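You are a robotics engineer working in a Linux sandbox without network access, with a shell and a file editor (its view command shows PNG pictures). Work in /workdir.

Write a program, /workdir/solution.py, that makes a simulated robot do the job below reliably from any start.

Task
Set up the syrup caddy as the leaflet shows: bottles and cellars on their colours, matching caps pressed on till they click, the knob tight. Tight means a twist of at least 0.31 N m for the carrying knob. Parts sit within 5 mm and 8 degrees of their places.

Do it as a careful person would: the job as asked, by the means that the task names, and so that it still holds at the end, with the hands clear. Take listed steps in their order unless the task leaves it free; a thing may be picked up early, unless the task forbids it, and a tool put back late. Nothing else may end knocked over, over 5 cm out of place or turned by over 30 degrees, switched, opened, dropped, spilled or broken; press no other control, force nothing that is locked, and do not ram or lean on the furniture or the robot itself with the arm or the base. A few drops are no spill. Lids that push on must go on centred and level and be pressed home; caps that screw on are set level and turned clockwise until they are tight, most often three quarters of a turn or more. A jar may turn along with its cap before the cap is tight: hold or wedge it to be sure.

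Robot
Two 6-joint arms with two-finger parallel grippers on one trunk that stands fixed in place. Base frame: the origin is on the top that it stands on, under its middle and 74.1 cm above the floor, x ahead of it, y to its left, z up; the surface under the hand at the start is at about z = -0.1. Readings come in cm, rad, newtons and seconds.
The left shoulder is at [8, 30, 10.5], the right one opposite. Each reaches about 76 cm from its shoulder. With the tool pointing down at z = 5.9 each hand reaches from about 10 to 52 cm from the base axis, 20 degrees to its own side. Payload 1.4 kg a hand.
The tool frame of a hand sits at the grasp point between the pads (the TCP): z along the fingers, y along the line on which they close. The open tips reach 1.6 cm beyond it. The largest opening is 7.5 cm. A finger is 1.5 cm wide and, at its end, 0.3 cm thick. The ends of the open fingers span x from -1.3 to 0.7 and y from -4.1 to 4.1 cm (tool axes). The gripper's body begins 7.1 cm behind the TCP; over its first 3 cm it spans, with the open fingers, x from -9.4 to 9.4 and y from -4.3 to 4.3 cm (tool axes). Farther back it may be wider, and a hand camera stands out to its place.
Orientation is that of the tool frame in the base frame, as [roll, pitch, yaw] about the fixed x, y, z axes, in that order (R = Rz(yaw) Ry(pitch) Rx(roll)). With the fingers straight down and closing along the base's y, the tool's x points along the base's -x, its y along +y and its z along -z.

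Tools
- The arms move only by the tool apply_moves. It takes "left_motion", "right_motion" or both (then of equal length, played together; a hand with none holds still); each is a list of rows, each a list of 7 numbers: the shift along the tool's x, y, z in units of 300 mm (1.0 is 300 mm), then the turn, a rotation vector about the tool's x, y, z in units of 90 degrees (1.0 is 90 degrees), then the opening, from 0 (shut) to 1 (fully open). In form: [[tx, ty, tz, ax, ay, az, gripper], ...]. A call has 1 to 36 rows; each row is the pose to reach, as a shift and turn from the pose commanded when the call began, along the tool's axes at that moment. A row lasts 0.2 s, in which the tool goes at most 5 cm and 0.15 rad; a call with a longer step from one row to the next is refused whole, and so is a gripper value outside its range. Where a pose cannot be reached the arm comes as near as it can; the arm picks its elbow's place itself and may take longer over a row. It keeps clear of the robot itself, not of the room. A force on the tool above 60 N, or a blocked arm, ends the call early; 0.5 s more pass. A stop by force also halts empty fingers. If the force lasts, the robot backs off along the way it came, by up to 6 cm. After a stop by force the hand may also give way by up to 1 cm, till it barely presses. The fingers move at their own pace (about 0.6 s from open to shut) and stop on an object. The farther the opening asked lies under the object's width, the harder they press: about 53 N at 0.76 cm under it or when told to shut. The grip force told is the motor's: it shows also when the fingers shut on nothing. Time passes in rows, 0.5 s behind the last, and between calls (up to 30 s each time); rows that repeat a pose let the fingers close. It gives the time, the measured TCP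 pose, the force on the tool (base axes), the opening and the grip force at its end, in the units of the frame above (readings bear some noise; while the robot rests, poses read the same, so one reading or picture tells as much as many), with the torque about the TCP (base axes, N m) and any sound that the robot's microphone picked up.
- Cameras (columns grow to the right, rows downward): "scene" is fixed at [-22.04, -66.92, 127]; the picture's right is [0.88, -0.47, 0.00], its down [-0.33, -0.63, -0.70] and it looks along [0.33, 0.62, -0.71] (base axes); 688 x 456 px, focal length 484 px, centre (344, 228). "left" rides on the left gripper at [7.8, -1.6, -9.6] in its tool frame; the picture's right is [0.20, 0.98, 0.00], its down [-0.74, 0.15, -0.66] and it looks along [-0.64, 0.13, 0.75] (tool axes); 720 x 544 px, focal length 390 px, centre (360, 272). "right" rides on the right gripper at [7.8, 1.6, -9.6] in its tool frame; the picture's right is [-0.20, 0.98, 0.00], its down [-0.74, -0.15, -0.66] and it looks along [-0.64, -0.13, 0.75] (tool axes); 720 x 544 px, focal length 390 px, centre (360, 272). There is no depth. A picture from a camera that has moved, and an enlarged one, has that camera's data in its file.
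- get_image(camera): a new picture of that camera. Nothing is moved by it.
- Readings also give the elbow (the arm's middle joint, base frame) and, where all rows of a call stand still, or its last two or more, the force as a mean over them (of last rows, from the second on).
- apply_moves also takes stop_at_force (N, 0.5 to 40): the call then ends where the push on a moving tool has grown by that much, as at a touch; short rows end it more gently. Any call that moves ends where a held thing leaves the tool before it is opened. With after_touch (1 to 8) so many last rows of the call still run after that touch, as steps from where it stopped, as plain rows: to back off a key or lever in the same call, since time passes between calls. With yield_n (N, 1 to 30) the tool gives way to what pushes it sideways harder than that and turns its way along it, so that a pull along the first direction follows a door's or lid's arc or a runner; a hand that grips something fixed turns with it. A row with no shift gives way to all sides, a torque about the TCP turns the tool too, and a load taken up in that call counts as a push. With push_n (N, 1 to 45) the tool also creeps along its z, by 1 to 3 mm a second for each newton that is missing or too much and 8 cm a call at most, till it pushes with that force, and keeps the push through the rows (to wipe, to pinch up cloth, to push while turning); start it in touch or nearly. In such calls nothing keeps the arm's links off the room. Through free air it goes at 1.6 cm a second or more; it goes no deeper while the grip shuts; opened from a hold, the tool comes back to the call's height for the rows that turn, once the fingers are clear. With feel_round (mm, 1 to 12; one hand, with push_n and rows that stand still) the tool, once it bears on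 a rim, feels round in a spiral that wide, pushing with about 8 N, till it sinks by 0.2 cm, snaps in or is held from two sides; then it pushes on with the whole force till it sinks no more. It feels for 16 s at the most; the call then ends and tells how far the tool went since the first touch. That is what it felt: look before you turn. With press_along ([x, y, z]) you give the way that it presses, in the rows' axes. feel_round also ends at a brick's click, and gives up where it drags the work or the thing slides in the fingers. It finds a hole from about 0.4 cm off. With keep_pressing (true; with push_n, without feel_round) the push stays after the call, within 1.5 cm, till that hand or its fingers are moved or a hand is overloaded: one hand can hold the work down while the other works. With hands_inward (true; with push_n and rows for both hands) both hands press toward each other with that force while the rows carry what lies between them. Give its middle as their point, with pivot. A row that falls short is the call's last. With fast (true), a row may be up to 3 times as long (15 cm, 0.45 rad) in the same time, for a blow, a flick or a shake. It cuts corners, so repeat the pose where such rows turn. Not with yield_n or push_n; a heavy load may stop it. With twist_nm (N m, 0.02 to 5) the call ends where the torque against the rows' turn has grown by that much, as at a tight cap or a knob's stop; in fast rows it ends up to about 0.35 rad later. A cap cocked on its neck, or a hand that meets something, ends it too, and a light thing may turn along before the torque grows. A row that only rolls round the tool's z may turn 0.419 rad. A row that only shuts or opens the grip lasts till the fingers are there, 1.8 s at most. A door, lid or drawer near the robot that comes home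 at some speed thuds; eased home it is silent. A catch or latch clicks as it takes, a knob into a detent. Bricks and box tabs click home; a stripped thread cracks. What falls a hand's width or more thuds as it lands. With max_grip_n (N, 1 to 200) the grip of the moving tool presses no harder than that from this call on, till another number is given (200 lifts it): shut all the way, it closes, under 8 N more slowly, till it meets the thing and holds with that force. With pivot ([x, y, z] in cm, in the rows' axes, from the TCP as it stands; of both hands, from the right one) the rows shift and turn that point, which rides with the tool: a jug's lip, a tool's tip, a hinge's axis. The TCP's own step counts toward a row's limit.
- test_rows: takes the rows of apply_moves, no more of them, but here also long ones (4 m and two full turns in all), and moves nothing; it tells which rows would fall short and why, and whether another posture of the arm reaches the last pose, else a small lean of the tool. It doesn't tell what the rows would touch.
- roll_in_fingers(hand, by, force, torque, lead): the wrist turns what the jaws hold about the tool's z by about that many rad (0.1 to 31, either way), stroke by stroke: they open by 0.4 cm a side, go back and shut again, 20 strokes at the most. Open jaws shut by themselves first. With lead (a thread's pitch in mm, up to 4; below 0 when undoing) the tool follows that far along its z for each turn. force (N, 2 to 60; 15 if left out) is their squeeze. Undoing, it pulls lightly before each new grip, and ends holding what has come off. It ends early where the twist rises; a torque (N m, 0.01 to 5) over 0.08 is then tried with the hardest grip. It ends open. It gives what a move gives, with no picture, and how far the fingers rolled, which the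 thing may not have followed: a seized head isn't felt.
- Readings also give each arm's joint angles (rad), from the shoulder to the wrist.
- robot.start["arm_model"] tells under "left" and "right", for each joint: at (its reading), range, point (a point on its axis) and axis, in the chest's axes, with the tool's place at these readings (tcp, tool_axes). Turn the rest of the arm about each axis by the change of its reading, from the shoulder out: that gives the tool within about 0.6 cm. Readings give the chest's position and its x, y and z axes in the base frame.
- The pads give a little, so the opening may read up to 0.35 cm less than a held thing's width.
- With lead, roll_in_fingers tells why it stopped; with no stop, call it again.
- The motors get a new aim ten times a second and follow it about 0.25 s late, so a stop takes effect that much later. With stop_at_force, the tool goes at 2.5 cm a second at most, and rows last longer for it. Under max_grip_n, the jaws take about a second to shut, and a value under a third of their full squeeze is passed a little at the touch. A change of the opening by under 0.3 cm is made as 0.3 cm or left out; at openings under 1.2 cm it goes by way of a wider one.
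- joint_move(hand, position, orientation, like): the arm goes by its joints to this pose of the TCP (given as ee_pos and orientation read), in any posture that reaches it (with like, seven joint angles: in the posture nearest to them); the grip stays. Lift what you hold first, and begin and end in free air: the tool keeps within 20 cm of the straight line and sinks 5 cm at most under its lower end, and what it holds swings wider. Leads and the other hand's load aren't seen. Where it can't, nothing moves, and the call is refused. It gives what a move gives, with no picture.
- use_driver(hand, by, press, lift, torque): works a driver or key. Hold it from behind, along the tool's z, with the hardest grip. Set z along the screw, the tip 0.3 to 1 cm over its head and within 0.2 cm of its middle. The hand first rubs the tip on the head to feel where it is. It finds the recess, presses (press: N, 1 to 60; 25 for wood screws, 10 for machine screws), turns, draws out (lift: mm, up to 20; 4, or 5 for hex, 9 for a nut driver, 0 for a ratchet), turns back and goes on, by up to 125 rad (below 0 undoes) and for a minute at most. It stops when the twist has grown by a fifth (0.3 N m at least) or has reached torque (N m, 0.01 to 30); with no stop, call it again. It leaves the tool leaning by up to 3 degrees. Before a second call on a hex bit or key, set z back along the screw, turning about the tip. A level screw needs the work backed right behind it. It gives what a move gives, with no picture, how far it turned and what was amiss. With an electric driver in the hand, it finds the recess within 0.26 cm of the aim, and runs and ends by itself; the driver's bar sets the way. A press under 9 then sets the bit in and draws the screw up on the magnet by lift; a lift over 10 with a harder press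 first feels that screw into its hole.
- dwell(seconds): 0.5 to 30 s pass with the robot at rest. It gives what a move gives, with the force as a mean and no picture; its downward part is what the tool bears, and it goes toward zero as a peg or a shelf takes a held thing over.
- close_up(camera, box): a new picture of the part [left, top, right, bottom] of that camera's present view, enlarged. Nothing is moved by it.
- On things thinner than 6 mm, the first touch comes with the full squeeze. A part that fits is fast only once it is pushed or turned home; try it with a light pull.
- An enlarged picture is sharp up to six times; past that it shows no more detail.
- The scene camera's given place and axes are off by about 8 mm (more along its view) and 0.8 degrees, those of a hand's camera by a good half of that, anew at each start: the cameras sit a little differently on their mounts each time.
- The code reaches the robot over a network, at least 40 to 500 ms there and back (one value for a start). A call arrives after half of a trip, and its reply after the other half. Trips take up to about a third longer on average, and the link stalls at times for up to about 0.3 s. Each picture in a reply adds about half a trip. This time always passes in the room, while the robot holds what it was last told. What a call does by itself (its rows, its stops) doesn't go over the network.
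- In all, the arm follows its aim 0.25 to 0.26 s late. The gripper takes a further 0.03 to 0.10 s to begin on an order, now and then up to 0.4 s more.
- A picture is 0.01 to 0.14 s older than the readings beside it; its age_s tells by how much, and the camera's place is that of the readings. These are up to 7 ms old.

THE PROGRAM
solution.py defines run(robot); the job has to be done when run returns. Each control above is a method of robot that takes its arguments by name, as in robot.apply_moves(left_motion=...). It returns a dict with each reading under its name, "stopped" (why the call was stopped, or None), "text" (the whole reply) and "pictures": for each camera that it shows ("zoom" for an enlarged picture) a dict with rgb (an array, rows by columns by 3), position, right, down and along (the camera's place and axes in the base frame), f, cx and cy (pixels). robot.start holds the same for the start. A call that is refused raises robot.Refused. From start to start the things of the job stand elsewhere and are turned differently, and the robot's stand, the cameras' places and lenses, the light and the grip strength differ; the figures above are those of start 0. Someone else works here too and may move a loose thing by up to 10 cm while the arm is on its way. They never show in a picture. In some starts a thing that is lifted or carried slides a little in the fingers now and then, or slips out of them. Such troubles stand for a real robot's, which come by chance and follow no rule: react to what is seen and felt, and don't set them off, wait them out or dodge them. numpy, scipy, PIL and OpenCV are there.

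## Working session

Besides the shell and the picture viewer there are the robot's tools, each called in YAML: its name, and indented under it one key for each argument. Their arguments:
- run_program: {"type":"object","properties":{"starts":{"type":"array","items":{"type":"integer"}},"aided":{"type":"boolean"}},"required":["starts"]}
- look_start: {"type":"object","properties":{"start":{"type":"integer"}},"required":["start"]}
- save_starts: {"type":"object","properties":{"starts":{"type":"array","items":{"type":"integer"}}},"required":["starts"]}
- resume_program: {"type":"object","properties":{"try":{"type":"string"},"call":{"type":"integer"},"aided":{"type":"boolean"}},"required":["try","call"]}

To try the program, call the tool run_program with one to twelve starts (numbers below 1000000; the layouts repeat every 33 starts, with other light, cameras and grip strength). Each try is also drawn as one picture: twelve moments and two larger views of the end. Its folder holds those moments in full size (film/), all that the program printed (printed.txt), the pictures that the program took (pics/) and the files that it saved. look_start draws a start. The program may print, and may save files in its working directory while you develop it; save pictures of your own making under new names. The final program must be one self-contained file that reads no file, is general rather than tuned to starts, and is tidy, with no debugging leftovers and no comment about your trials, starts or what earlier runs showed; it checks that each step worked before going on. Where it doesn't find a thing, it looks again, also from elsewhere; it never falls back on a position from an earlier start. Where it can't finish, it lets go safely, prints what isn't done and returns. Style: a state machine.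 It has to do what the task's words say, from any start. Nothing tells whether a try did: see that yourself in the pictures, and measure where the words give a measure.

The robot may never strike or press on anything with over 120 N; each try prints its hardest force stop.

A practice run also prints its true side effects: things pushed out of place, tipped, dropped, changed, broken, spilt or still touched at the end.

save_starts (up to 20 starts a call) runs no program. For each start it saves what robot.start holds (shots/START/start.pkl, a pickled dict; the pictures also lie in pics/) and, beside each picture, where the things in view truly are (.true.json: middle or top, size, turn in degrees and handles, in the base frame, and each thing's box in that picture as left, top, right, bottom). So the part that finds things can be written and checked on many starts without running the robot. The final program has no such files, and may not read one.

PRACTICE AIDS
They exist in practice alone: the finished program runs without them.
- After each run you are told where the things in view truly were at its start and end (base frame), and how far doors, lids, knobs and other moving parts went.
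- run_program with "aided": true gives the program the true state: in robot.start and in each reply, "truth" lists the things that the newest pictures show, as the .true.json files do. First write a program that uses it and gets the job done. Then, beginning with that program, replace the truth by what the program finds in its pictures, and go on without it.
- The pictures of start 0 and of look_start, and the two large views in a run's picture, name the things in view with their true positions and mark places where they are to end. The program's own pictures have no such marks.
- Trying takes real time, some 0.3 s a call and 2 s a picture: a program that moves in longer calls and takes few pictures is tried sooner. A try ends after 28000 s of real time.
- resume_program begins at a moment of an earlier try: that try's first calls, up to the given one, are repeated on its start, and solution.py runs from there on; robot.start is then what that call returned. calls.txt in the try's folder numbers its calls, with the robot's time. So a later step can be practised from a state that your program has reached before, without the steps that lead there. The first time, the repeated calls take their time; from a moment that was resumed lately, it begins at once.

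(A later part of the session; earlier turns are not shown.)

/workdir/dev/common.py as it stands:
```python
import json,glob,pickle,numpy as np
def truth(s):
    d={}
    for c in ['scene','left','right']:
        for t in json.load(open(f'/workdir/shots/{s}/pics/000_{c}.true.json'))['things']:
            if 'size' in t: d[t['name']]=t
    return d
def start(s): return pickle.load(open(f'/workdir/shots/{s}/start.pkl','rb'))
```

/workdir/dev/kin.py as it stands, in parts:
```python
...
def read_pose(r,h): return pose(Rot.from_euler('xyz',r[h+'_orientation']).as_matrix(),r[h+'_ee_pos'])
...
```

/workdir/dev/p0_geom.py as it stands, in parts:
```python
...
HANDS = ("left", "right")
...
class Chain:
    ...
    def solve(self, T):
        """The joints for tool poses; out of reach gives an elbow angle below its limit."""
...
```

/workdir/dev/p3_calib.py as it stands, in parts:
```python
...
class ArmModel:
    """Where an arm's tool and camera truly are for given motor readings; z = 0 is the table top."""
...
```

View /workdir/start0/pics/000_scene.png

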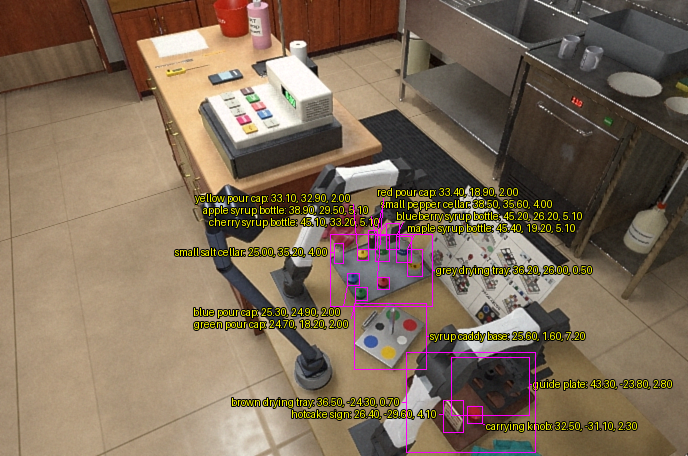

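View /workdir/runs/007_start12/film.png

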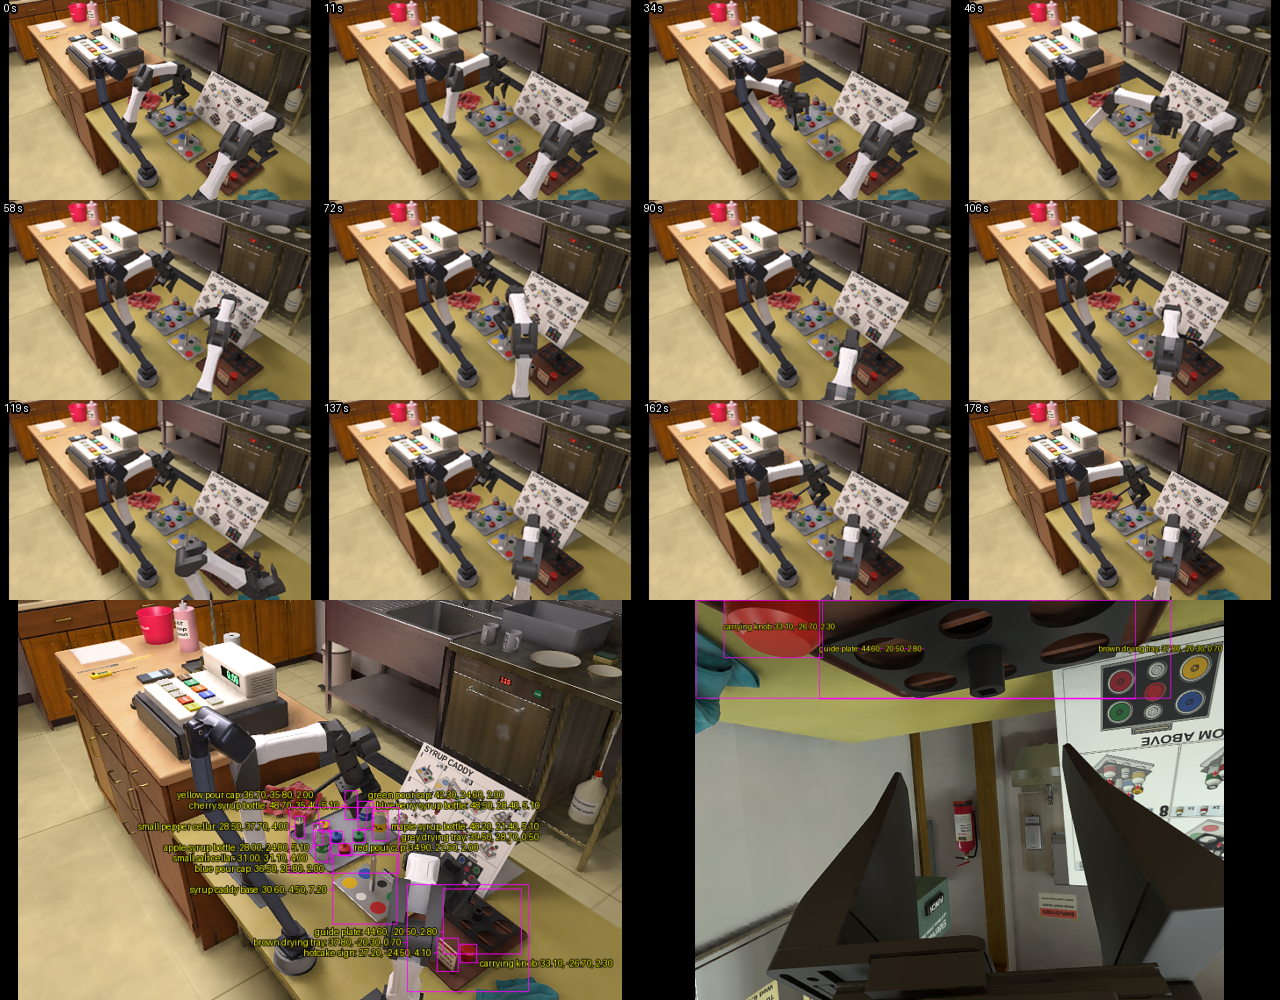

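```bash
cd /workdir; ls pics shots/0 shots/0/pics start0/pics; cat shots/0/pics/000_scene.true.json | head -c 5000; echo; cat dev/probe3.py; cat dev/mont.py; nproc; free -m
```

```text
pics:
l1.png
l2.png
lay.png
m.png
m2.png
sc0.png
sc12.png
sc16.png
sc4.png
sc8.png

shots/0:
pics
start.pkl

shots/0/pics:
000_left.json
000_left.png
000_left.true.json
000_right.json
000_right.png
000_right.true.json
000_scene.json
000_scene.png
000_scene.true.json

start0/pics:
000_left.json
000_left.png
000_right.json
000_right.png
000_scene.json
000_scene.png
{"time_s": 0.0, "things": [{"name": "syrup caddy base", "centre": [25.6, 1.6, 7.2], "size": [19.0, 15.2, 14.5], "yaw": 27.0, "tilt": 0, "foot_top_z": [-0.1, 14.4], "box": [354, 303, 426, 369]}, {"name": "maple syrup bottle", "centre": [45.4, 19.2, 5.1], "size": [4.6, 4.6, 9.6], "yaw": -89.0, "tilt": 0, "foot_top_z": [0.3, 9.9], "box": [407, 249, 422, 276]}, {"name": "cherry syrup bottle", "centre": [45.1, 33.2, 5.1], "size": [4.6, 4.6, 9.6], "yaw": -89.0, "tilt": 0, "foot_top_z": [0.3, 9.9], "box": [386, 223, 399, 249]}, {"name": "blueberry syrup bottle", "centre": [45.2, 26.2, 5.1], "size": [4.6, 4.6, 9.6], "yaw": -89.0, "tilt": 0, "foot_top_z": [0.3, 9.9], "box": [396, 236, 411, 262]}, {"name": "apple syrup bottle", "centre": [38.9, 29.5, 5.1], "size": [4.6, 4.6, 9.6], "yaw": -89.0, "tilt": 0, "foot_top_z": [0.3, 9.9], "box": [375, 235, 389, 261]}, {"name": "small salt cellar", "centre": [25.0, 35.2, 4.0], "size": [3.0, 3.0, 7.4], "yaw": -60.0, "tilt": 0, "foot_top_z": [0.3, 7.7], "box": [334, 243, 343, 263]}, {"name": "small pepper cellar", "centre": [38.5, 35.6, 4.0], "size": [3.0, 3.0, 7.4], "yaw": -45.0, "tilt": 0, "foot_top_z": [0.3, 7.7], "box": [368, 230, 377, 249]}, {"name": "guide plate", "centre": [43.3, -23.8, 2.8],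 "size": [18.4, 12.6, 3.2], "yaw": -86.0, "tilt": 0, "foot_top_z": [1.2, 4.4], "box": [451, 357, 529, 415]}, {"name": "hotcake sign", "centre": [26.4, -29.6, 4.1], "size": [6.0, 0.4, 7.5], "yaw": -86.0, "tilt": 0, "foot_top_z": [0.3, 7.8], "box": [443, 400, 463, 432]}, {"name": "yellow pour cap", "centre": [33.1, 32.9, 2.0], "size": [3.8, 3.8, 3.3], "yaw": -89.0, "tilt": 0, "foot_top_z": [0.3, 3.6], "box": [357, 249, 368, 260]}, {"name": "red pour cap", "centre": [33.4, 18.9, 2.0], "size": [3.8, 3.8, 3.3], "yaw": -89.0, "tilt": 0, "foot_top_z": [0.3, 3.6], "box": [377, 277, 389, 289]}, {"name": "blue pour cap", "centre": [25.3, 24.9, 2.0], "size": [3.8, 3.8, 3.3], "yaw": 60.0, "tilt": 0, "foot_top_z": [0.3, 3.6], "box": [347, 273, 359, 285]}, {"name": "green pour cap", "centre": [24.7, 18.2, 2.0], "size": [3.8, 3.8, 3.3], "yaw": 149.0, "tilt": 0, "foot_top_z": [0.3, 3.6], "box": [355, 287, 367, 300]}, {"name": "carrying knob", "centre": [32.5, -31.1, 2.3], "size": [3.6, 3.6, 3.9], "yaw": -86.0, "tilt": 0, "foot_top_z": [0.3, 4.2], "box": [467, 406, 482, 423]}, {"name": "grey drying tray", "centre": [36.2, 26.0, 0.5], "size": [23.0, 28.0, 1.1], "yaw": -89.0, "tilt": 0, "foot_top_z": [-0.1, 1.0], "box": [330, 234, 432, 306]}, {"name": "brown drying tray", "centre": [36.5, -24.3, 0.7], "size": [23.0, 28.0, 1.6], "yaw": -86.0, "tilt": 0, "foot_top_z": [-0.1, 1.5], "box": [406, 352, 535, 452]}]}
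import pickle
def run(robot):
    st=robot.start; C={h:Chain(st,h) for h in HANDS}; cmd={h:read_pose(st,h) for h in HANDS}; log=[]; fine=[]
    def path(h,G):
        q0,q1=C[h].solve(cmd[h]),C[h].solve(G); n=1
        while True:
            Ts=C[h].forward(np.linspace(q0,q1,n+1)); D=np.array([to_vector(d) for d in inverse(Ts[:-1])@Ts[1:]])
            if np.linalg.norm(D[:,:3],axis=1).max()<4.5 and np.linalg.norm(D[:,3:],axis=1).max()<.145: return Ts[1:]
            n+=1
    def play(h,Ts,**kw):
        for k in range(0,len(Ts),36):
            rows=[[*map(float,to_vector(inverse(cmd[h])@T)/np.r_[[30]*3,[np.pi/2]*3]),1] for T in Ts[k:k+36]]
            r=robot.apply_moves(**{h+'_motion':rows},**kw); cmd[h]=Ts[k:k+36][-1]
        return r
    for h,q,box,n in PLAN:
        r=play(h,path(h,C[h].forward(q)))
        if box:
            g=robot.close_up(camera=h,box=box)['pictures']['zoom']; log.append((h,n,dict(g,rgb=cv2.imencode('.png',g['rgb'])[1])))
    pickle.dump(log,open('parts.pkl','wb'))
    h='left'; G=shift(34,20,20)@hand_turn(-.3,.35)
    def show(tag,r):
        M=read_pose(r,h); print(tag,'t',r['t'],'read-G mm',((M[:3,3]-G[:3,3])*10).round(1),'cmd-read deg',((C[h].solve(cmd[h])-C[h].solve(M))/DEG).round(2),'F',r[h+'_force'])
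    play(h,path(h,shift(z=3)@G))
    r=robot.joint_move(hand=h,position=G[:3,3].tolist(),orientation=Rotation.from_matrix(G[:3,:3]).as_euler('xyz').tolist()); cmd[h]=G; show('joint_move',r)
    show('dwell',robot.dwell(seconds=3))
    for ax in range(3):
        for v in(.1,.2,.3,.5,.4,.3,.2,0): show(f'{"xyz"[ax]}{v}',play(h,[shift(*np.eye(3)[ax]*v)@G]))
    for k in range(3):
        show('down',play(h,[shift(z=z)@G for z in(1,2,1,.4,0)]))
    for k in range(3):
        play(h,[shift(*np.random.uniform(-1,1,3))@G]); q=C[h].solve(G)
        show('dither',play(h,[C[h].forward(q+a*DEG*np.array([1,-1,1,1,1,1])) for a in(1,-.8,.6,-.45,.3,-.2,.1,0)]))
import sys,cv2,numpy as np
def mont(ims,cols,w=None):
    if w: ims=[cv2.resize(i,(w,int(i.shape[0]*w/i.shape[1])),interpolation=cv2.INTER_AREA) for i in ims]
    H=max(i.shape[0] for i in ims);W=max(i.shape[1] for i in ims)
    ims=[np.pad(i,((0,H-i.shape[0]),(0,W-i.shape[1]),(0,0))) for i in ims]
    while len(ims)%cols: ims.append(np.zeros_like(ims[0]))
    return np.vstack([np.hstack(ims[i:i+cols]) for i in range(0,len(ims),cols)])
if __name__=='__main__':
    out,cols,w=sys.argv[1],int(sys.argv[2]),int(sys.argv[3])
    ims=[]
    for f in sys.argv[4:]:
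        i=cv2.imread(f); cv2.putText(i,f.split('/')[-1][:-4],(4,18),0,.6,(0,255,255),2); ims.append(i)
    cv2.imwrite(out,mont(ims,cols,w))
2
               total        used        free      shared  buff/cache   available
Mem:            3984         311        3426          13         466        3673
Swap:              0           0           0
```

View /workdir/pics/l1.png

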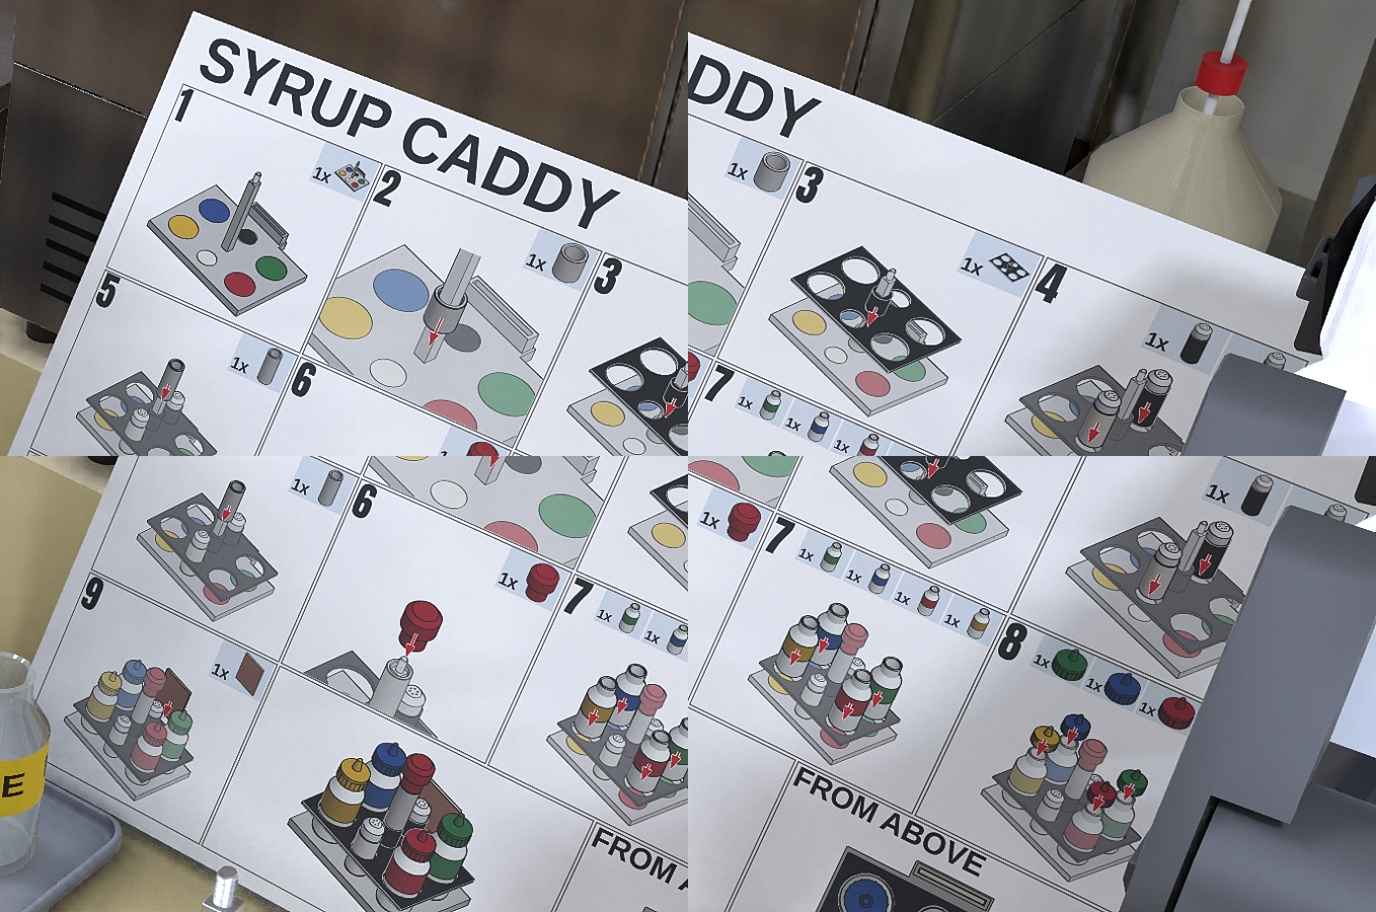

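View /workdir/pics/lay.png

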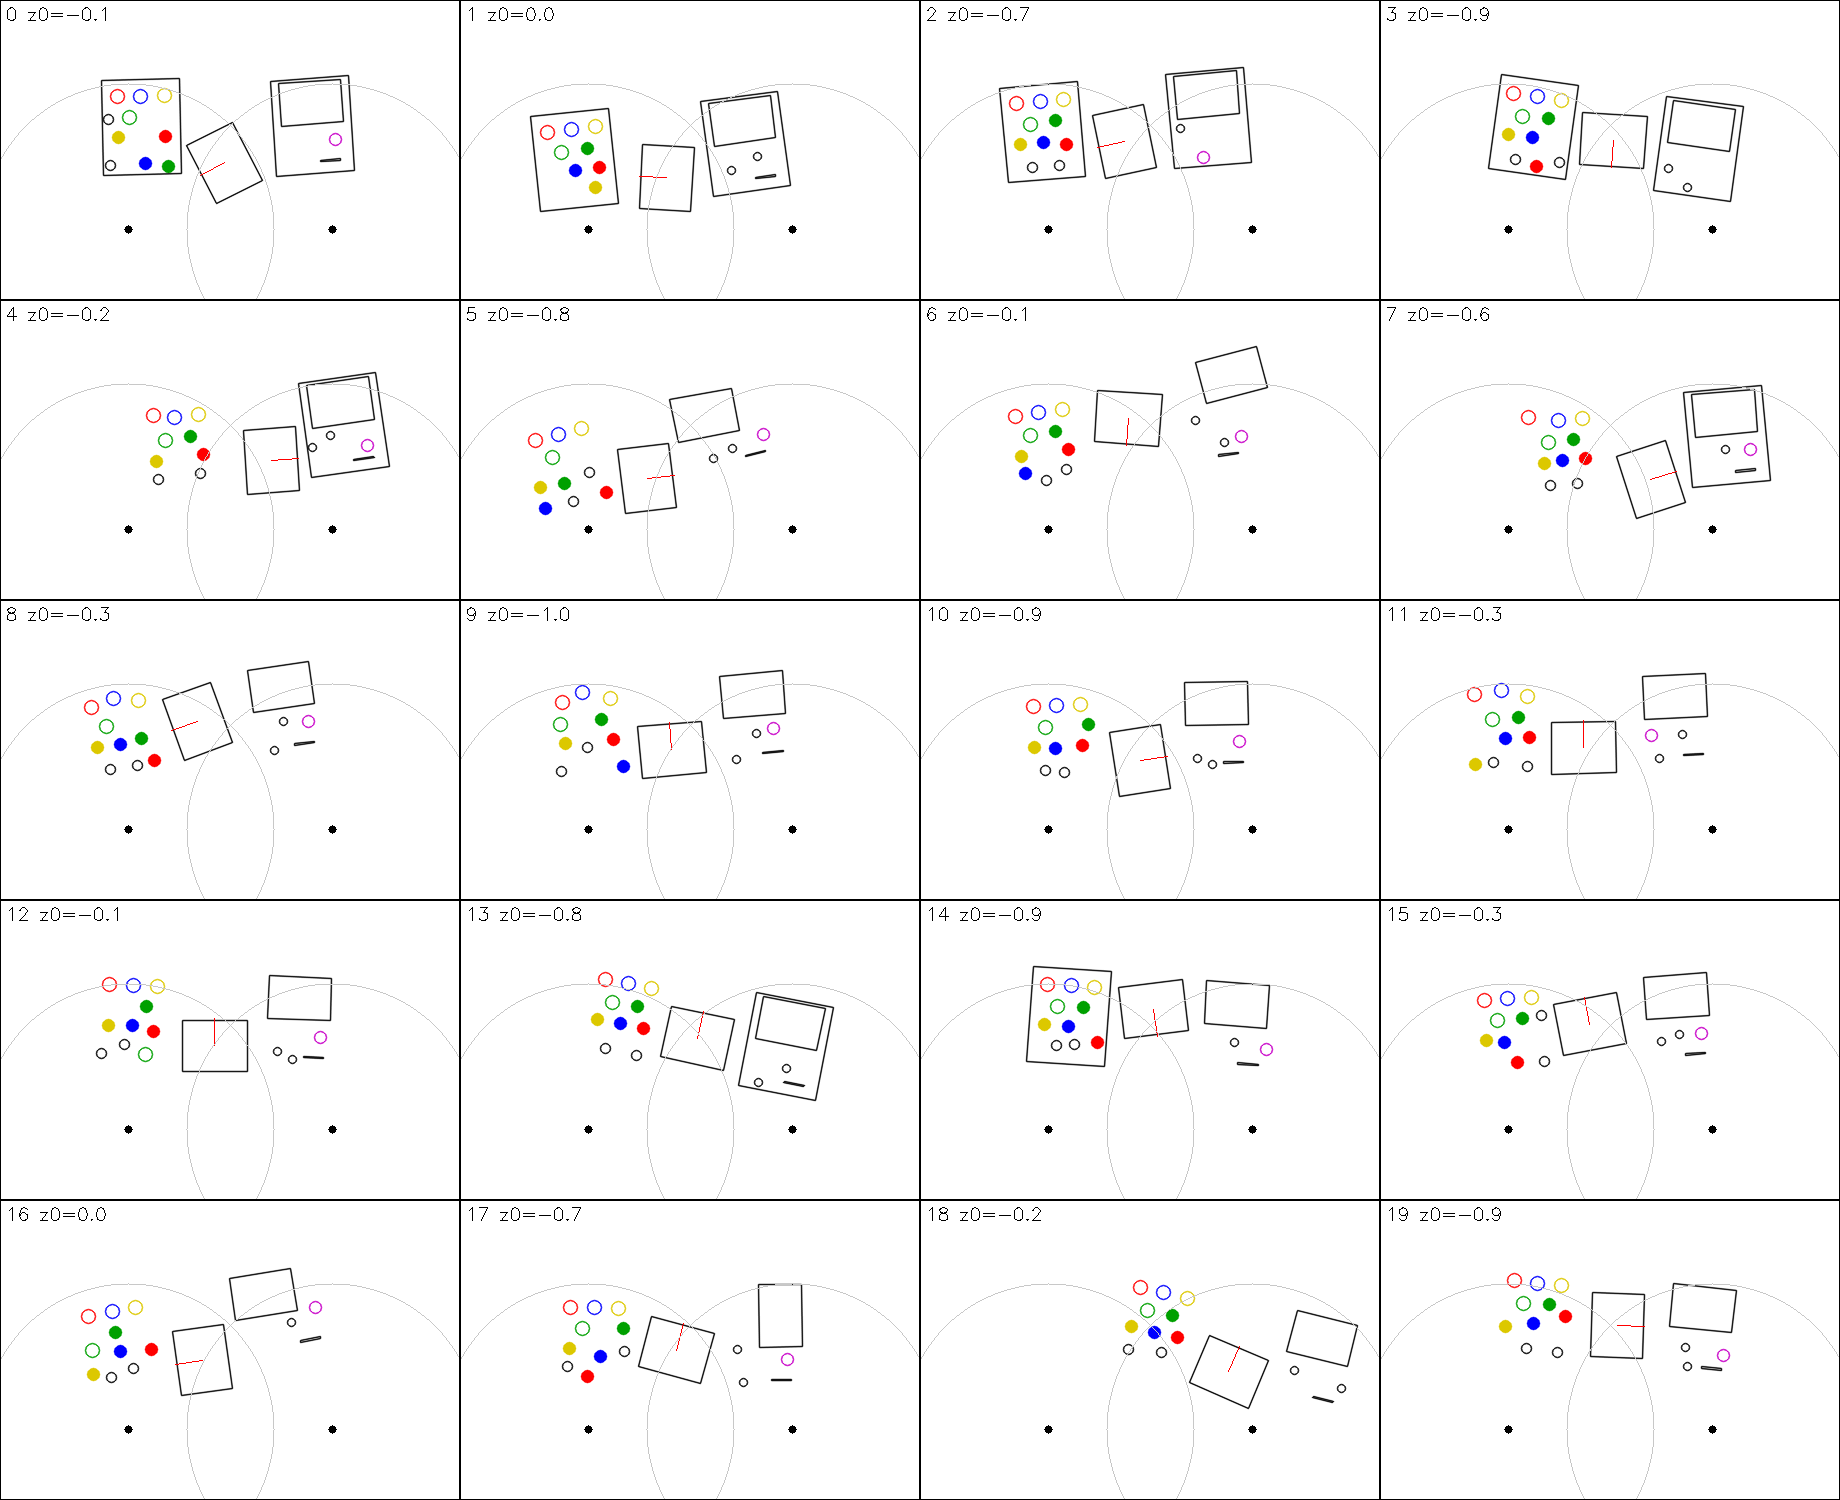

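View /workdir/start0/pics/000_right.png

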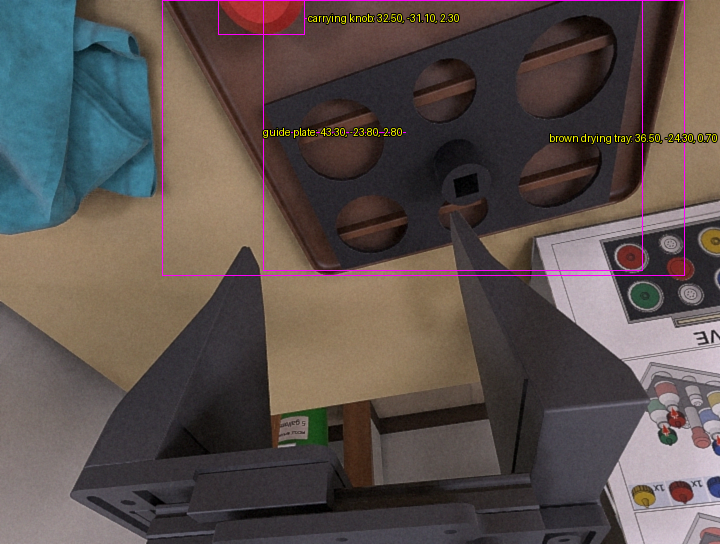

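```bash
cd /workdir; cat runs/007_start12/printed.txt | cut -c1-170; cat runs/008_start8/printed.txt | cut -c1-330
```

```text
joint_move t 139.6 read-G mm [ 0.4 -0.2 -0.2] cmd-read deg [-0.04 -0.24  0.22 -0.15 -0.04  0.15] F [1.3, 0.2, 1.9]
dwell t 143.3 read-G mm [ 0.3 -0.4 -0.3] cmd-read deg [ 0.01 -0.23  0.19 -0.12 -0.03  0.19] F [0.2, 0.3, 1.0]
x0.1 t 144.1 read-G mm [ 0.5  0.  -0.3] cmd-read deg [-0.01 -0.04 -0.   -0.13 -0.04  0.17] F [0.4, -0.1, 0.1]
x0.2 t 145.1 read-G mm [ 1.4 -0.1 -0.1] cmd-read deg [ 0.02  0.07 -0.08 -0.04 -0.02  0.2 ] F [-0.7, -0.3, 0.1]
x0.3 t 145.9 read-G mm [ 1.4 -0.1 -0.1] cmd-read deg [ 0.08  0.27 -0.28 -0.05  0.    0.26] F [0.3, 0.3, -0.5]
x0.5 t 146.8 read-G mm [ 1.9  0.1 -0.6] cmd-read deg [ 0.15  0.52 -0.62 -0.06  0.06  0.43] F [-0.8, 0.1, -0.7]
x0.4 t 147.6 read-G mm [ 1.9  0.1 -0.6] cmd-read deg [ 0.08  0.31 -0.42 -0.06  0.04  0.37] F [-0.8, 0.3, -0.4]
x0.3 t 148.4 read-G mm [ 1.8  0.  -0.6] cmd-read deg [ 0.03  0.12 -0.23 -0.06 -0.02  0.22] F [-0.8, 0.4, -1.0]
x0.2 t 149.3 read-G mm [ 1.9 -0.1 -0.7] cmd-read deg [-0.02  0.01 -0.16  0.1  -0.03  0.17] F [-0.8, 0.2, -1.0]
x0 t 150.2 read-G mm [-0.1 -0.1 -1.5] cmd-read deg [-0.03 -0.05 -0.28  0.16 -0.08  0.05] F [2.1, -0.6, 1.0]
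y0.1 t 151.0 read-G mm [-0.1  0.3 -1.2] cmd-read deg [ 0.09 -0.12 -0.14  0.09  0.    0.27] F [-0.3, -0.5, 1.3]
y0.2 t 151.8 read-G mm [-0.2  1.3 -1.4] cmd-read deg [ 0.1  -0.08 -0.22  0.13  0.    0.28] F [0.3, 0.4, -0.3]
y0.3 t 152.7 read-G mm [-0.2  1.3 -1.4] cmd-read deg [ 0.29 -0.15 -0.15  0.13  0.07  0.46] F [0.0, 0.6, 0.8]
y0.5 t 153.6 read-G mm [ 0.9  4.3 -1. ] cmd-read deg [ 0.1  -0.23 -0.01  0.17  0.14  0.33] F [0.7, 0.0, 0.5]
y0.4 t 154.4 read-G mm [ 1.1  3.9 -1. ] cmd-read deg [ 0.01 -0.23 -0.01  0.17  0.18  0.25] F [0.2, -0.3, -0.6]
y0.3 t 155.3 read-G mm [ 0.7  3.6 -1.1] cmd-read deg [-0.1  -0.09 -0.16  0.19  0.12  0.09] F [0.4, -0.8, 0.3]
y0.2 t 156.1 read-G mm [ 0.6  3.2 -1.1] cmd-read deg [-0.25 -0.02 -0.23  0.19  0.   -0.05] F [0.9, -0.7, 0.0]
y0 t 157.0 read-G mm [ 0.   1.1 -0.8] cmd-read deg [-0.26  0.08 -0.26  0.13 -0.11 -0.06] F [-0.9, 0.2, -0.4]
z0.1 t 157.8 read-G mm [1.2 0.7 0.3] cmd-read deg [-0.26  0.07 -0.28  0.44 -0.14 -0.17] F [-1.2, 0.6, -0.4]
z0.2 t 158.7 read-G mm [0.3 0.  0.4] cmd-read deg [-0.07  0.16 -0.55  0.51 -0.08  0.01] F [-0.8, 0.8, -0.5]
z0.3 t 159.5 read-G mm [0.3 0.  1.6] cmd-read deg [-0.07  0.14 -0.49  0.47 -0.08  0.01] F [-1.6, -0.2, 0.1]
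z0.5 t 160.4 read-G mm [0.2 0.1 4.5] cmd-read deg [-0.08  0.22 -0.38  0.39 -0.08  0.  ] F [-0.9, 1.1, -1.5]
z0.4 t 161.2 read-G mm [0.2 0.2 4.4] cmd-read deg [-0.09  0.28 -0.24  0.31 -0.08 -0.02] F [-0.1, 0.2, 0.4]
z0.3 t 162.1 read-G mm [0.3 0.4 3.6] cmd-read deg [-0.14  0.15 -0.04  0.13 -0.1  -0.06] F [0.3, 0.2, 0.4]
z0.2 t 162.9 read-G mm [0.  0.1 2.7] cmd-read deg [-0.06  0.13  0.01  0.04 -0.08  0.01] F [0.3, 1.1, -0.1]
z0 t 163.7 read-G mm [-0.1  0.2  0.1] cmd-read deg [-0.08 -0.02  0.05 -0.09 -0.09 -0.  ] F [0.8, -0.6, 0.5]
down t 165.4 read-G mm [ 1.   0.5 -0.7] cmd-read deg [-0.21 -0.28  0.14 -0.02 -0.1  -0.01] F [0.5, -0.3, 0.7]
down t 167.1 read-G mm [ 0.8  0.2 -0.6] cmd-read deg [-0.14 -0.27  0.15 -0.05 -0.08  0.05] F [1.3, -0.9, 1.2]
down t 168.8 read-G mm [ 0.8  0.7 -0.6] cmd-read deg [-0.29 -0.12 -0.02  0.09 -0.2   0.02] F [0.3, -0.1, 0.8]
dither t 172.0 read-G mm [-0.5  0.4 -2.2] cmd-read deg [-0.11  0.06 -0.54  0.26 -0.17 -0.18] F [0.3, -0.3, -0.8]
dither t 175.1 read-G mm [-1.2  1.2 -2.2] cmd-read deg [-0.13  0.41 -0.92  0.45 -0.05 -0.21] F [0.3, -0.4, -0.3]
dither t 178.2 read-G mm [-0.1 -0.7 -1. ] cmd-read deg [ 0.09  0.09 -0.34  0.31 -0.07  0.05] F [-0.4, -0.3, -0.6]
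tilt0 z3 t 39.3 pos [22.45  2.88  6.28] read-cmd [0.45 0.88 3.28] lag [-0.07  4.04  2.12 -1.18 -0.22 -0.1 ] F [-1.3, -2.9, -1.2] [0.03, -0.04, -0.01] None
tilt0 z2 t 40.7 pos [22.43  3.06  5.39] read-cmd [0.43 1.06 3.39] lag [-0.22  3.97  2.48 -1.47 -0.22 -0.14] F [-0.5, 0.4, -0.5] [-0.02, 0.01, 0.02] None
tilt0 z1.5 t 42.0 pos [22.41  2.98  4.9 ] read-cmd [0.41 0.98 3.4 ] lag [-0.2   4.28  2.05 -1.35 -0.22 -0.11] F [0.2, 0.3, 0.4] [-0.02, 0.01, -0.01] None
tilt0 z1 t 43.0 pos [22.44  3.05  4.37] read-cmd [0.44 1.05 3.37] lag [-0.2   4.1   2.24 -1.47 -0.22 -0.12] F [0.0, -1.3, 0.7] [-0.03, -0.02, -0.01] None
tilt0 z0.5 t 44.2 pos [22.5   3.14  3.93] read-cmd [0.5  1.14 3.43] lag [-0.18  4.12  2.37 -1.51 -0.22 -0.1 ] F [1.0, -0.2, 0.2] [0.02, -0.01, -0.01] None
tilt0 z0 t 45.4 pos [22.53  3.16  3.37] read-cmd [0.53 1.16 3.37] lag [-0.15  4.14  2.21 -1.36 -0.22 -0.18] F [0.5, 0.5, 0.8] [-0.04, -0.02, 0.02] None
tilt0 z-0.5 t 46.4 pos [22.57  3.16  2.89] read-cmd [0.57 1.16 3.39] lag [-0.1   4.06  2.36 -1.61 -0.22 -0.13] F [-0.7, -0.7, 4.0] [-0.03, 0.0, -0.02] None
tilt0 z-1 t 47.6 pos [22.56  3.16  2.89] read-cmd [0.56 1.16 3.89] lag [-0.11  4.75  2.52 -2.17 -0.22 -0.14] F [0.5, 1.5, 4.7] [-0.06, 0.03, -0.02] None
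tilt0 z-2 t 49.0 pos [22.52  3.21  2.82] read-cmd [0.52 1.21 4.82] lag [-0.19  5.4   3.72 -4.13 -0.23 -0.22] F [0.2, 1.5, 10.0] [-0.07, 0.07, -0.02] None
up t 51.0 pos [22.3  2.8  5.8] read-cmd [0.3 0.8 2.8] lag [-0.27  3.41  1.87 -1.1  -0.33 -0.13] F [-0.3, -0.4, 0.0] [0.01, 0.03, 0.01] None
stop8 t 54.6 pos [22.56  3.32  2.88] read-cmd [0.56 1.32 3.88] lag [-0.22  4.38  3.06 -2.4  -0.22 -0.14] F [1.2, 1.1, 5.5] [-0.04, 0.06, 0.04] None
    ['stops so far: 1, the hardest at 60 N']
push10 t 57.8 pos [22.55  3.34  2.84] read-cmd [-0.01  0.02 -0.04] lag [-0.03 -0.05 -0.01  0.07 -0.   -0.03] F [0.2, 2.1, 11.2] [-0.07, 0.05, -0.02] None
    ['stops so far: 1, the hardest at 60 N']
push30 t 61.0 pos [22.53  3.33  2.62] read-cmd [-0.03  0.01 -0.26] lag [-0.04  0.67 -1.56  1.75 -0.02 -0.15] F [-0.5, -0.8, 27.5] [-0.26, 0.08, -0.01] None
    ['stops so far: 1, the hardest at 60 N']
stand t 62.4 pos [22.53  3.33  2.62] read-cmd [-0.03  0.01 -0.26] lag [-0.04  0.67 -1.56  1.75 -0.02 -0.15] F [-0.6, -1.7, 27.5] [-0.25, 0.17, 0.0] None
up t 64.2 pos [22.5   3.34  2.84] read-cmd [-0.06  0.02 -4.04] lag [-0.09 -1.19 -7.5   9.15 -0.   -0.04] F [0.1, -2.6, 7.1] [-0.07, 0.05, 0.02] None
joint_move t 65.3 pos [21.96  1.96  5.43] read-cmd [-0.04 -0.04  0.43] lag [-0.13  1.3  -0.82  0.55 -0.21  0.01] F [-1.4, -2.0, -0.6] [0.03, 0.01, -0.01] None
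tilt0.45 z3 t 68.7 pos [22.02  2.18  3.25] read-cmd [0.02 0.18 0.25] lag [-0.1   0.04  0.5  -0.32 -0.02 -0.11] F [0.3, 0.8, -0.4] [-0.03, -0.03, -0.02] None
tilt0.45 z2 t 70.1 pos [22.    2.14  3.17] read-cmd [0.   0.14 1.17] lag [-0.13  1.38  1.07 -1.7  -0.11 -0.15] F [-0.9, -2.6, 7.4] [-0.06, -0.02, -0.01] None
tilt0.45 z1.5 t 71.3 pos [22.01  2.13  3.14] read-cmd [0.01 0.13 1.64] lag [-0.11  1.91  1.61 -2.72 -0.1  -0.12] F [-1.9, -3.0, 10.0] [-0.06, -0.01, -0.04] None
tilt0.45 z1 t 72.3 pos [21.99  2.14  3.1 ] read-cmd [-0.01  0.14  2.1 ] lag [-0.15  2.4   2.19 -3.79 -0.11 -0.16] F [-2.4, -5.4, 14.8] [-0.11, 0.03, 0.0] None
tilt0.45 z0.5 t 73.3 pos [21.99  2.13  3.07] read-cmd [-0.01  0.13  2.57] lag [-0.14  3.1   2.49 -4.56 -0.11 -0.15] F [-3.5, -5.8, 18.3] [-0.13, 0.0, -0.05] None
tilt0.45 z0 t 74.3 pos [21.99  2.14  3.04] read-cmd [-0.01  0.14  3.04] lag [-0.1   3.83  2.74 -5.25  0.03 -0.02] F [-4.2, -6.4, 21.0] [-0.23, -0.04, -0.04] None
tilt0.45 z-0.5 t 75.5 pos [22.54  3.51  3.09] read-cmd [0.54 1.51 3.59] lag [-0.3   4.1   2.53 -1.53 -0.05 -0.14] F [-2.5, -5.4, 17.0] [-0.15, 0.02, 0.0] None
tilt0.45 z-1 t 76.7 pos [22.61  3.48  3.05] read-cmd [0.61 1.48 4.05] lag [-0.21  4.75  2.91 -2.44 -0.1  -0.11] F [-4.1, -6.4, 22.2] [-0.16, 0.01, -0.01] None
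tilt0.45 z-2 t 78.0 pos [23.47  5.2   3.04] read-cmd [1.47 3.2  5.04] lag [-0.17  5.08  3.09  1.74 -0.03 -0.07] F [-3.4, -6.9, 20.6] [-0.09, 0.01, -0.05] None
up t 80.0 pos [21.84  1.75  2.53] read-cmd [-0.16 -0.25 -0.47] lag [-0.   -0.33 -0.58  0.23  0.13  0.07] F [0.0, 0.9, -1.5] [0.03, -0.01, -0.01] None
stop8 t 82.5 pos [21.99  2.12  2.03] read-cmd [-0.01  0.12  3.03] lag [-0.08  3.24  3.82 -6.95  0.03 -0.  ] F [-0.2, 0.5, 3.0] [-0.03, 0.05, 0.04] stopped in row 8 (right hand): the force on the tool changed by as much as was asked; the commanded pose now lies on the row's line, as far along as the tool got
    ['stops so far: 1, the hardest at 60 N', "stopped in row 8 (right hand): the force on the tool changed by as much as was asked; the commanded pose now lies on the row's line, as far along as the tool got"]
push10 t 85.7 pos [21.96  2.14  1.98] read-cmd [-0.03  0.02 -0.05] lag [-0.06 -0.06 -0.06  0.11 -0.03 -0.06] F [-1.5, -3.5, 11.0] [-0.04, 0.04, 0.0] None
    ['stops so far: 1, the hardest at 60 N']
push30 t 88.8 pos [21.9   2.01  1.48] read-cmd [-0.09 -0.11 -0.55] lag [-0.04  0.38 -2.12  2.66 -0.01 -0.14] F [-5.9, -10.5, 29.8] [-0.2, 0.13, 0.02] None
    ['stops so far: 1, the hardest at 60 N']
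stand t 90.2 pos [21.9   2.01  1.48] read-cmd [-0.09 -0.11 -0.55] lag [-0.04  0.38 -2.12  2.66 -0.01 -0.14] F [-5.8, -9.3, 29.7] [-0.24, 0.1, -0.03] None
up t 92.1 pos [21.98  2.07  2.02] read-cmd [-0.01 -0.05 -4.01] lag [ 0.04 -2.62 -6.94 10.25  0.02 -0.07] F [-1.1, -3.1, 4.3] [-0.06, 0.02, -0.04] None
joint_move t 93.1 pos [21.97  1.88  4.6 ] read-cmd [-0.03 -0.12 -0.4 ] lag [ 0.09 -0.35 -0.45  0.4   0.12  0.05] F [-0.2, 0.1, -0.7] [0.07, 0.0, -0.01] None
```

```bash
cd /workdir/dev; python -c "
from p4_scene import *
from common import *
st=start(0)
for h in HANDS:
    m=ArmModel(st,h); c=m.chain
    print(c.foot,c.shoulder,c.upper,c.fore,c.bend,c.wrist,c.tool,c.low,c.high); print(m.mount.round(2)); print(c.solve(read_pose(st,h)))
print(st.keys())
for s in range(20): print(s,sorted(truth(s).keys()).__len__(), [n for n in ['short spacer','long spacer','carrying knob','hotcake sign'] if not any(n in k for k in truth(s))])
print(truth(12).keys())
"; head -c 1500 ../runs/005_start4/printed.txt; head -5 ../runs/008_start8/calls.txt
```

```text
[ 6.   29.99  0.  ] [ 2.0001  0.     10.51  ] 26.405442620793163 25.225427647514717 -0.24023365468841584 7.404491999999999 [ 4.400568  0.       16.631956] [-2.4        -1.53589     0.36023365 -1.53589    -1.53589    -2.05949   ] [2.4     2.05949 3.05433 1.53589 1.53589 2.05949]
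[[ 0.2  -0.74 -0.64  7.9 ]
 [ 0.98  0.16  0.13 -1.59]
 [ 0.   -0.66  0.75 -9.67]
 [ 0.    0.    0.    1.  ]]
[-0.00742212  0.44213145  1.29225111  1.42417721  0.00569165 -0.00582872]
[  6.   -30.01   0.  ] [ 2.0001  0.     10.51  ] 26.403795181753704 25.222935990879414 -0.24006645873946608 7.400715999999997 [ 4.402249  0.       16.635189] [-2.4        -1.53589     0.36006646 -1.53589    -1.53589    -2.05949   ] [2.4     2.05949 3.05433 1.53589 1.53589 2.05949]
[[-0.2  -0.74 -0.64  7.89]
 [ 0.98 -0.15 -0.13  1.56]
 [ 0.   -0.66  0.75 -9.54]
 [ 0.    0.    0.    1.  ]]
[ 0.00761429  0.46062863  1.25150894  1.45042104 -0.005719    0.0060204 ]
dict_keys(['stopped', 'text', 't', 'left_ee_pos', 'left_orientation', 'left_force', 'left_ft_torque', 'left_gripper_width', 'left_grasp_force', 'left_joint angles', 'left_elbow', 'right_ee_pos', 'right_orientation', 'right_force', 'right_ft_torque', 'right_gripper_width', 'right_grasp_force', 'right_joint angles', 'right_elbow', 'chest position', 'chest axes', 'pictures', 'arm_model'])
0 16 ['short spacer', 'long spacer']
1 15 ['carrying knob']
2 16 ['long spacer', 'hotcake sign']
3 16 ['carrying knob', 'hotcake sign']
4 16 []
5 16 []
6 16 []
7 16 ['short spacer']
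8 16 []
9 16 []
10 16 []
11 16 []
12 16 []
13 16 ['carrying knob']
14 16 ['short spacer']
15 16 []
16 15 ['short spacer']
17 16 []
18 15 ['carrying knob']
19 16 []
dict_keys(['syrup caddy base', 'maple syrup bottle', 'cherry syrup bottle', 'blueberry syrup bottle', 'apple syrup bottle', 'small salt cellar', 'small pepper cellar', 'guide plate', 'short spacer', 'long spacer', 'hotcake sign', 'yellow pour cap', 'red pour cap', 'blue pour cap', 'green pour cap', 'carrying knob'])
right 2 wall 0.7 t 1.0 err [ 0.11  0.17 -0.06] [ 0.1  0.1 -0.1] fk-read [-0.04 -0.03  0.01] [] None [2.4, 0.0, 1.6]
t: 1.0
left_ee_pos: [39.67, 29.64, 11.62]
left_orientation: [-3.138, -0.014, 3.14]
left_force: [-0.4, 0.9, 0.3]
left_ft_torque: [0.0, -0.01, 0.01]
left_gripper_width: 7.49
left_grasp_force: 0.0
left_joint angles: [0.009, 0.438, 0.0, 1.326, 1.391, 1.567, 0.007]
left_elbow: [19.21, 29.89, 34.41]
right_ee_pos: [34.11, -29.83, 13.94]
right_orientation: [3.14, -0.002, 3.14]
right_force: [2.4, 0.0, 1.6]
right_ft_torque: [-0.03, 0.0, -0.02]
right_gripper_width: 7.49
right_grasp_force: 0.1
right_joint angles: [0.003, 0.206, 0.0, 1.541, 1.398, 1.569, 0.005]
right_elbow: [13.4, -30.01, 36.29]
right joints allow a turn about the tool's z of: [2.094, -2.094]
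chest position: [-0.01, 0.01, 10.51]
chest axes: [[1.0, 0.0, 0.0], [0.0, 1.0, 0.0], [0.0, 0.0, 1.0]]
dict_keys(['stopped', 'text', 't', 'left_ee_pos', 'left_orientation', 'left_force', 'left_ft_torque', 'left_gripper_width', 'left_grasp_force', 'left_joint angles', 'left_elbow', 'right_ee_pos', 'right_orientation', 'right_force', 'right_ft_torque', 'right_gripper_width', 'right_grasp_force', 'right_joint angles', 'right_elbow', "right joints allow a turn about the tool's z of", 'chest position', 'chest axes', 'truth', 'pictures'])
[{'name': 'syrup caddy base', 'centre': [26.3, -12.2, 7.1], 'size': [19.0, 15.2, 14.5], 'yaw': -176.0, 'tilt': 0, 'foot_top_z': [-0.2, 14.3]}, {'name': 'maple syrup bottle', 'centre': [39.9, 91 1.9 s apply_moves
2 4.7 s apply_moves
3 6.7 s apply_moves
4 7.0 s get_image
5 8.7 s apply_moves
```

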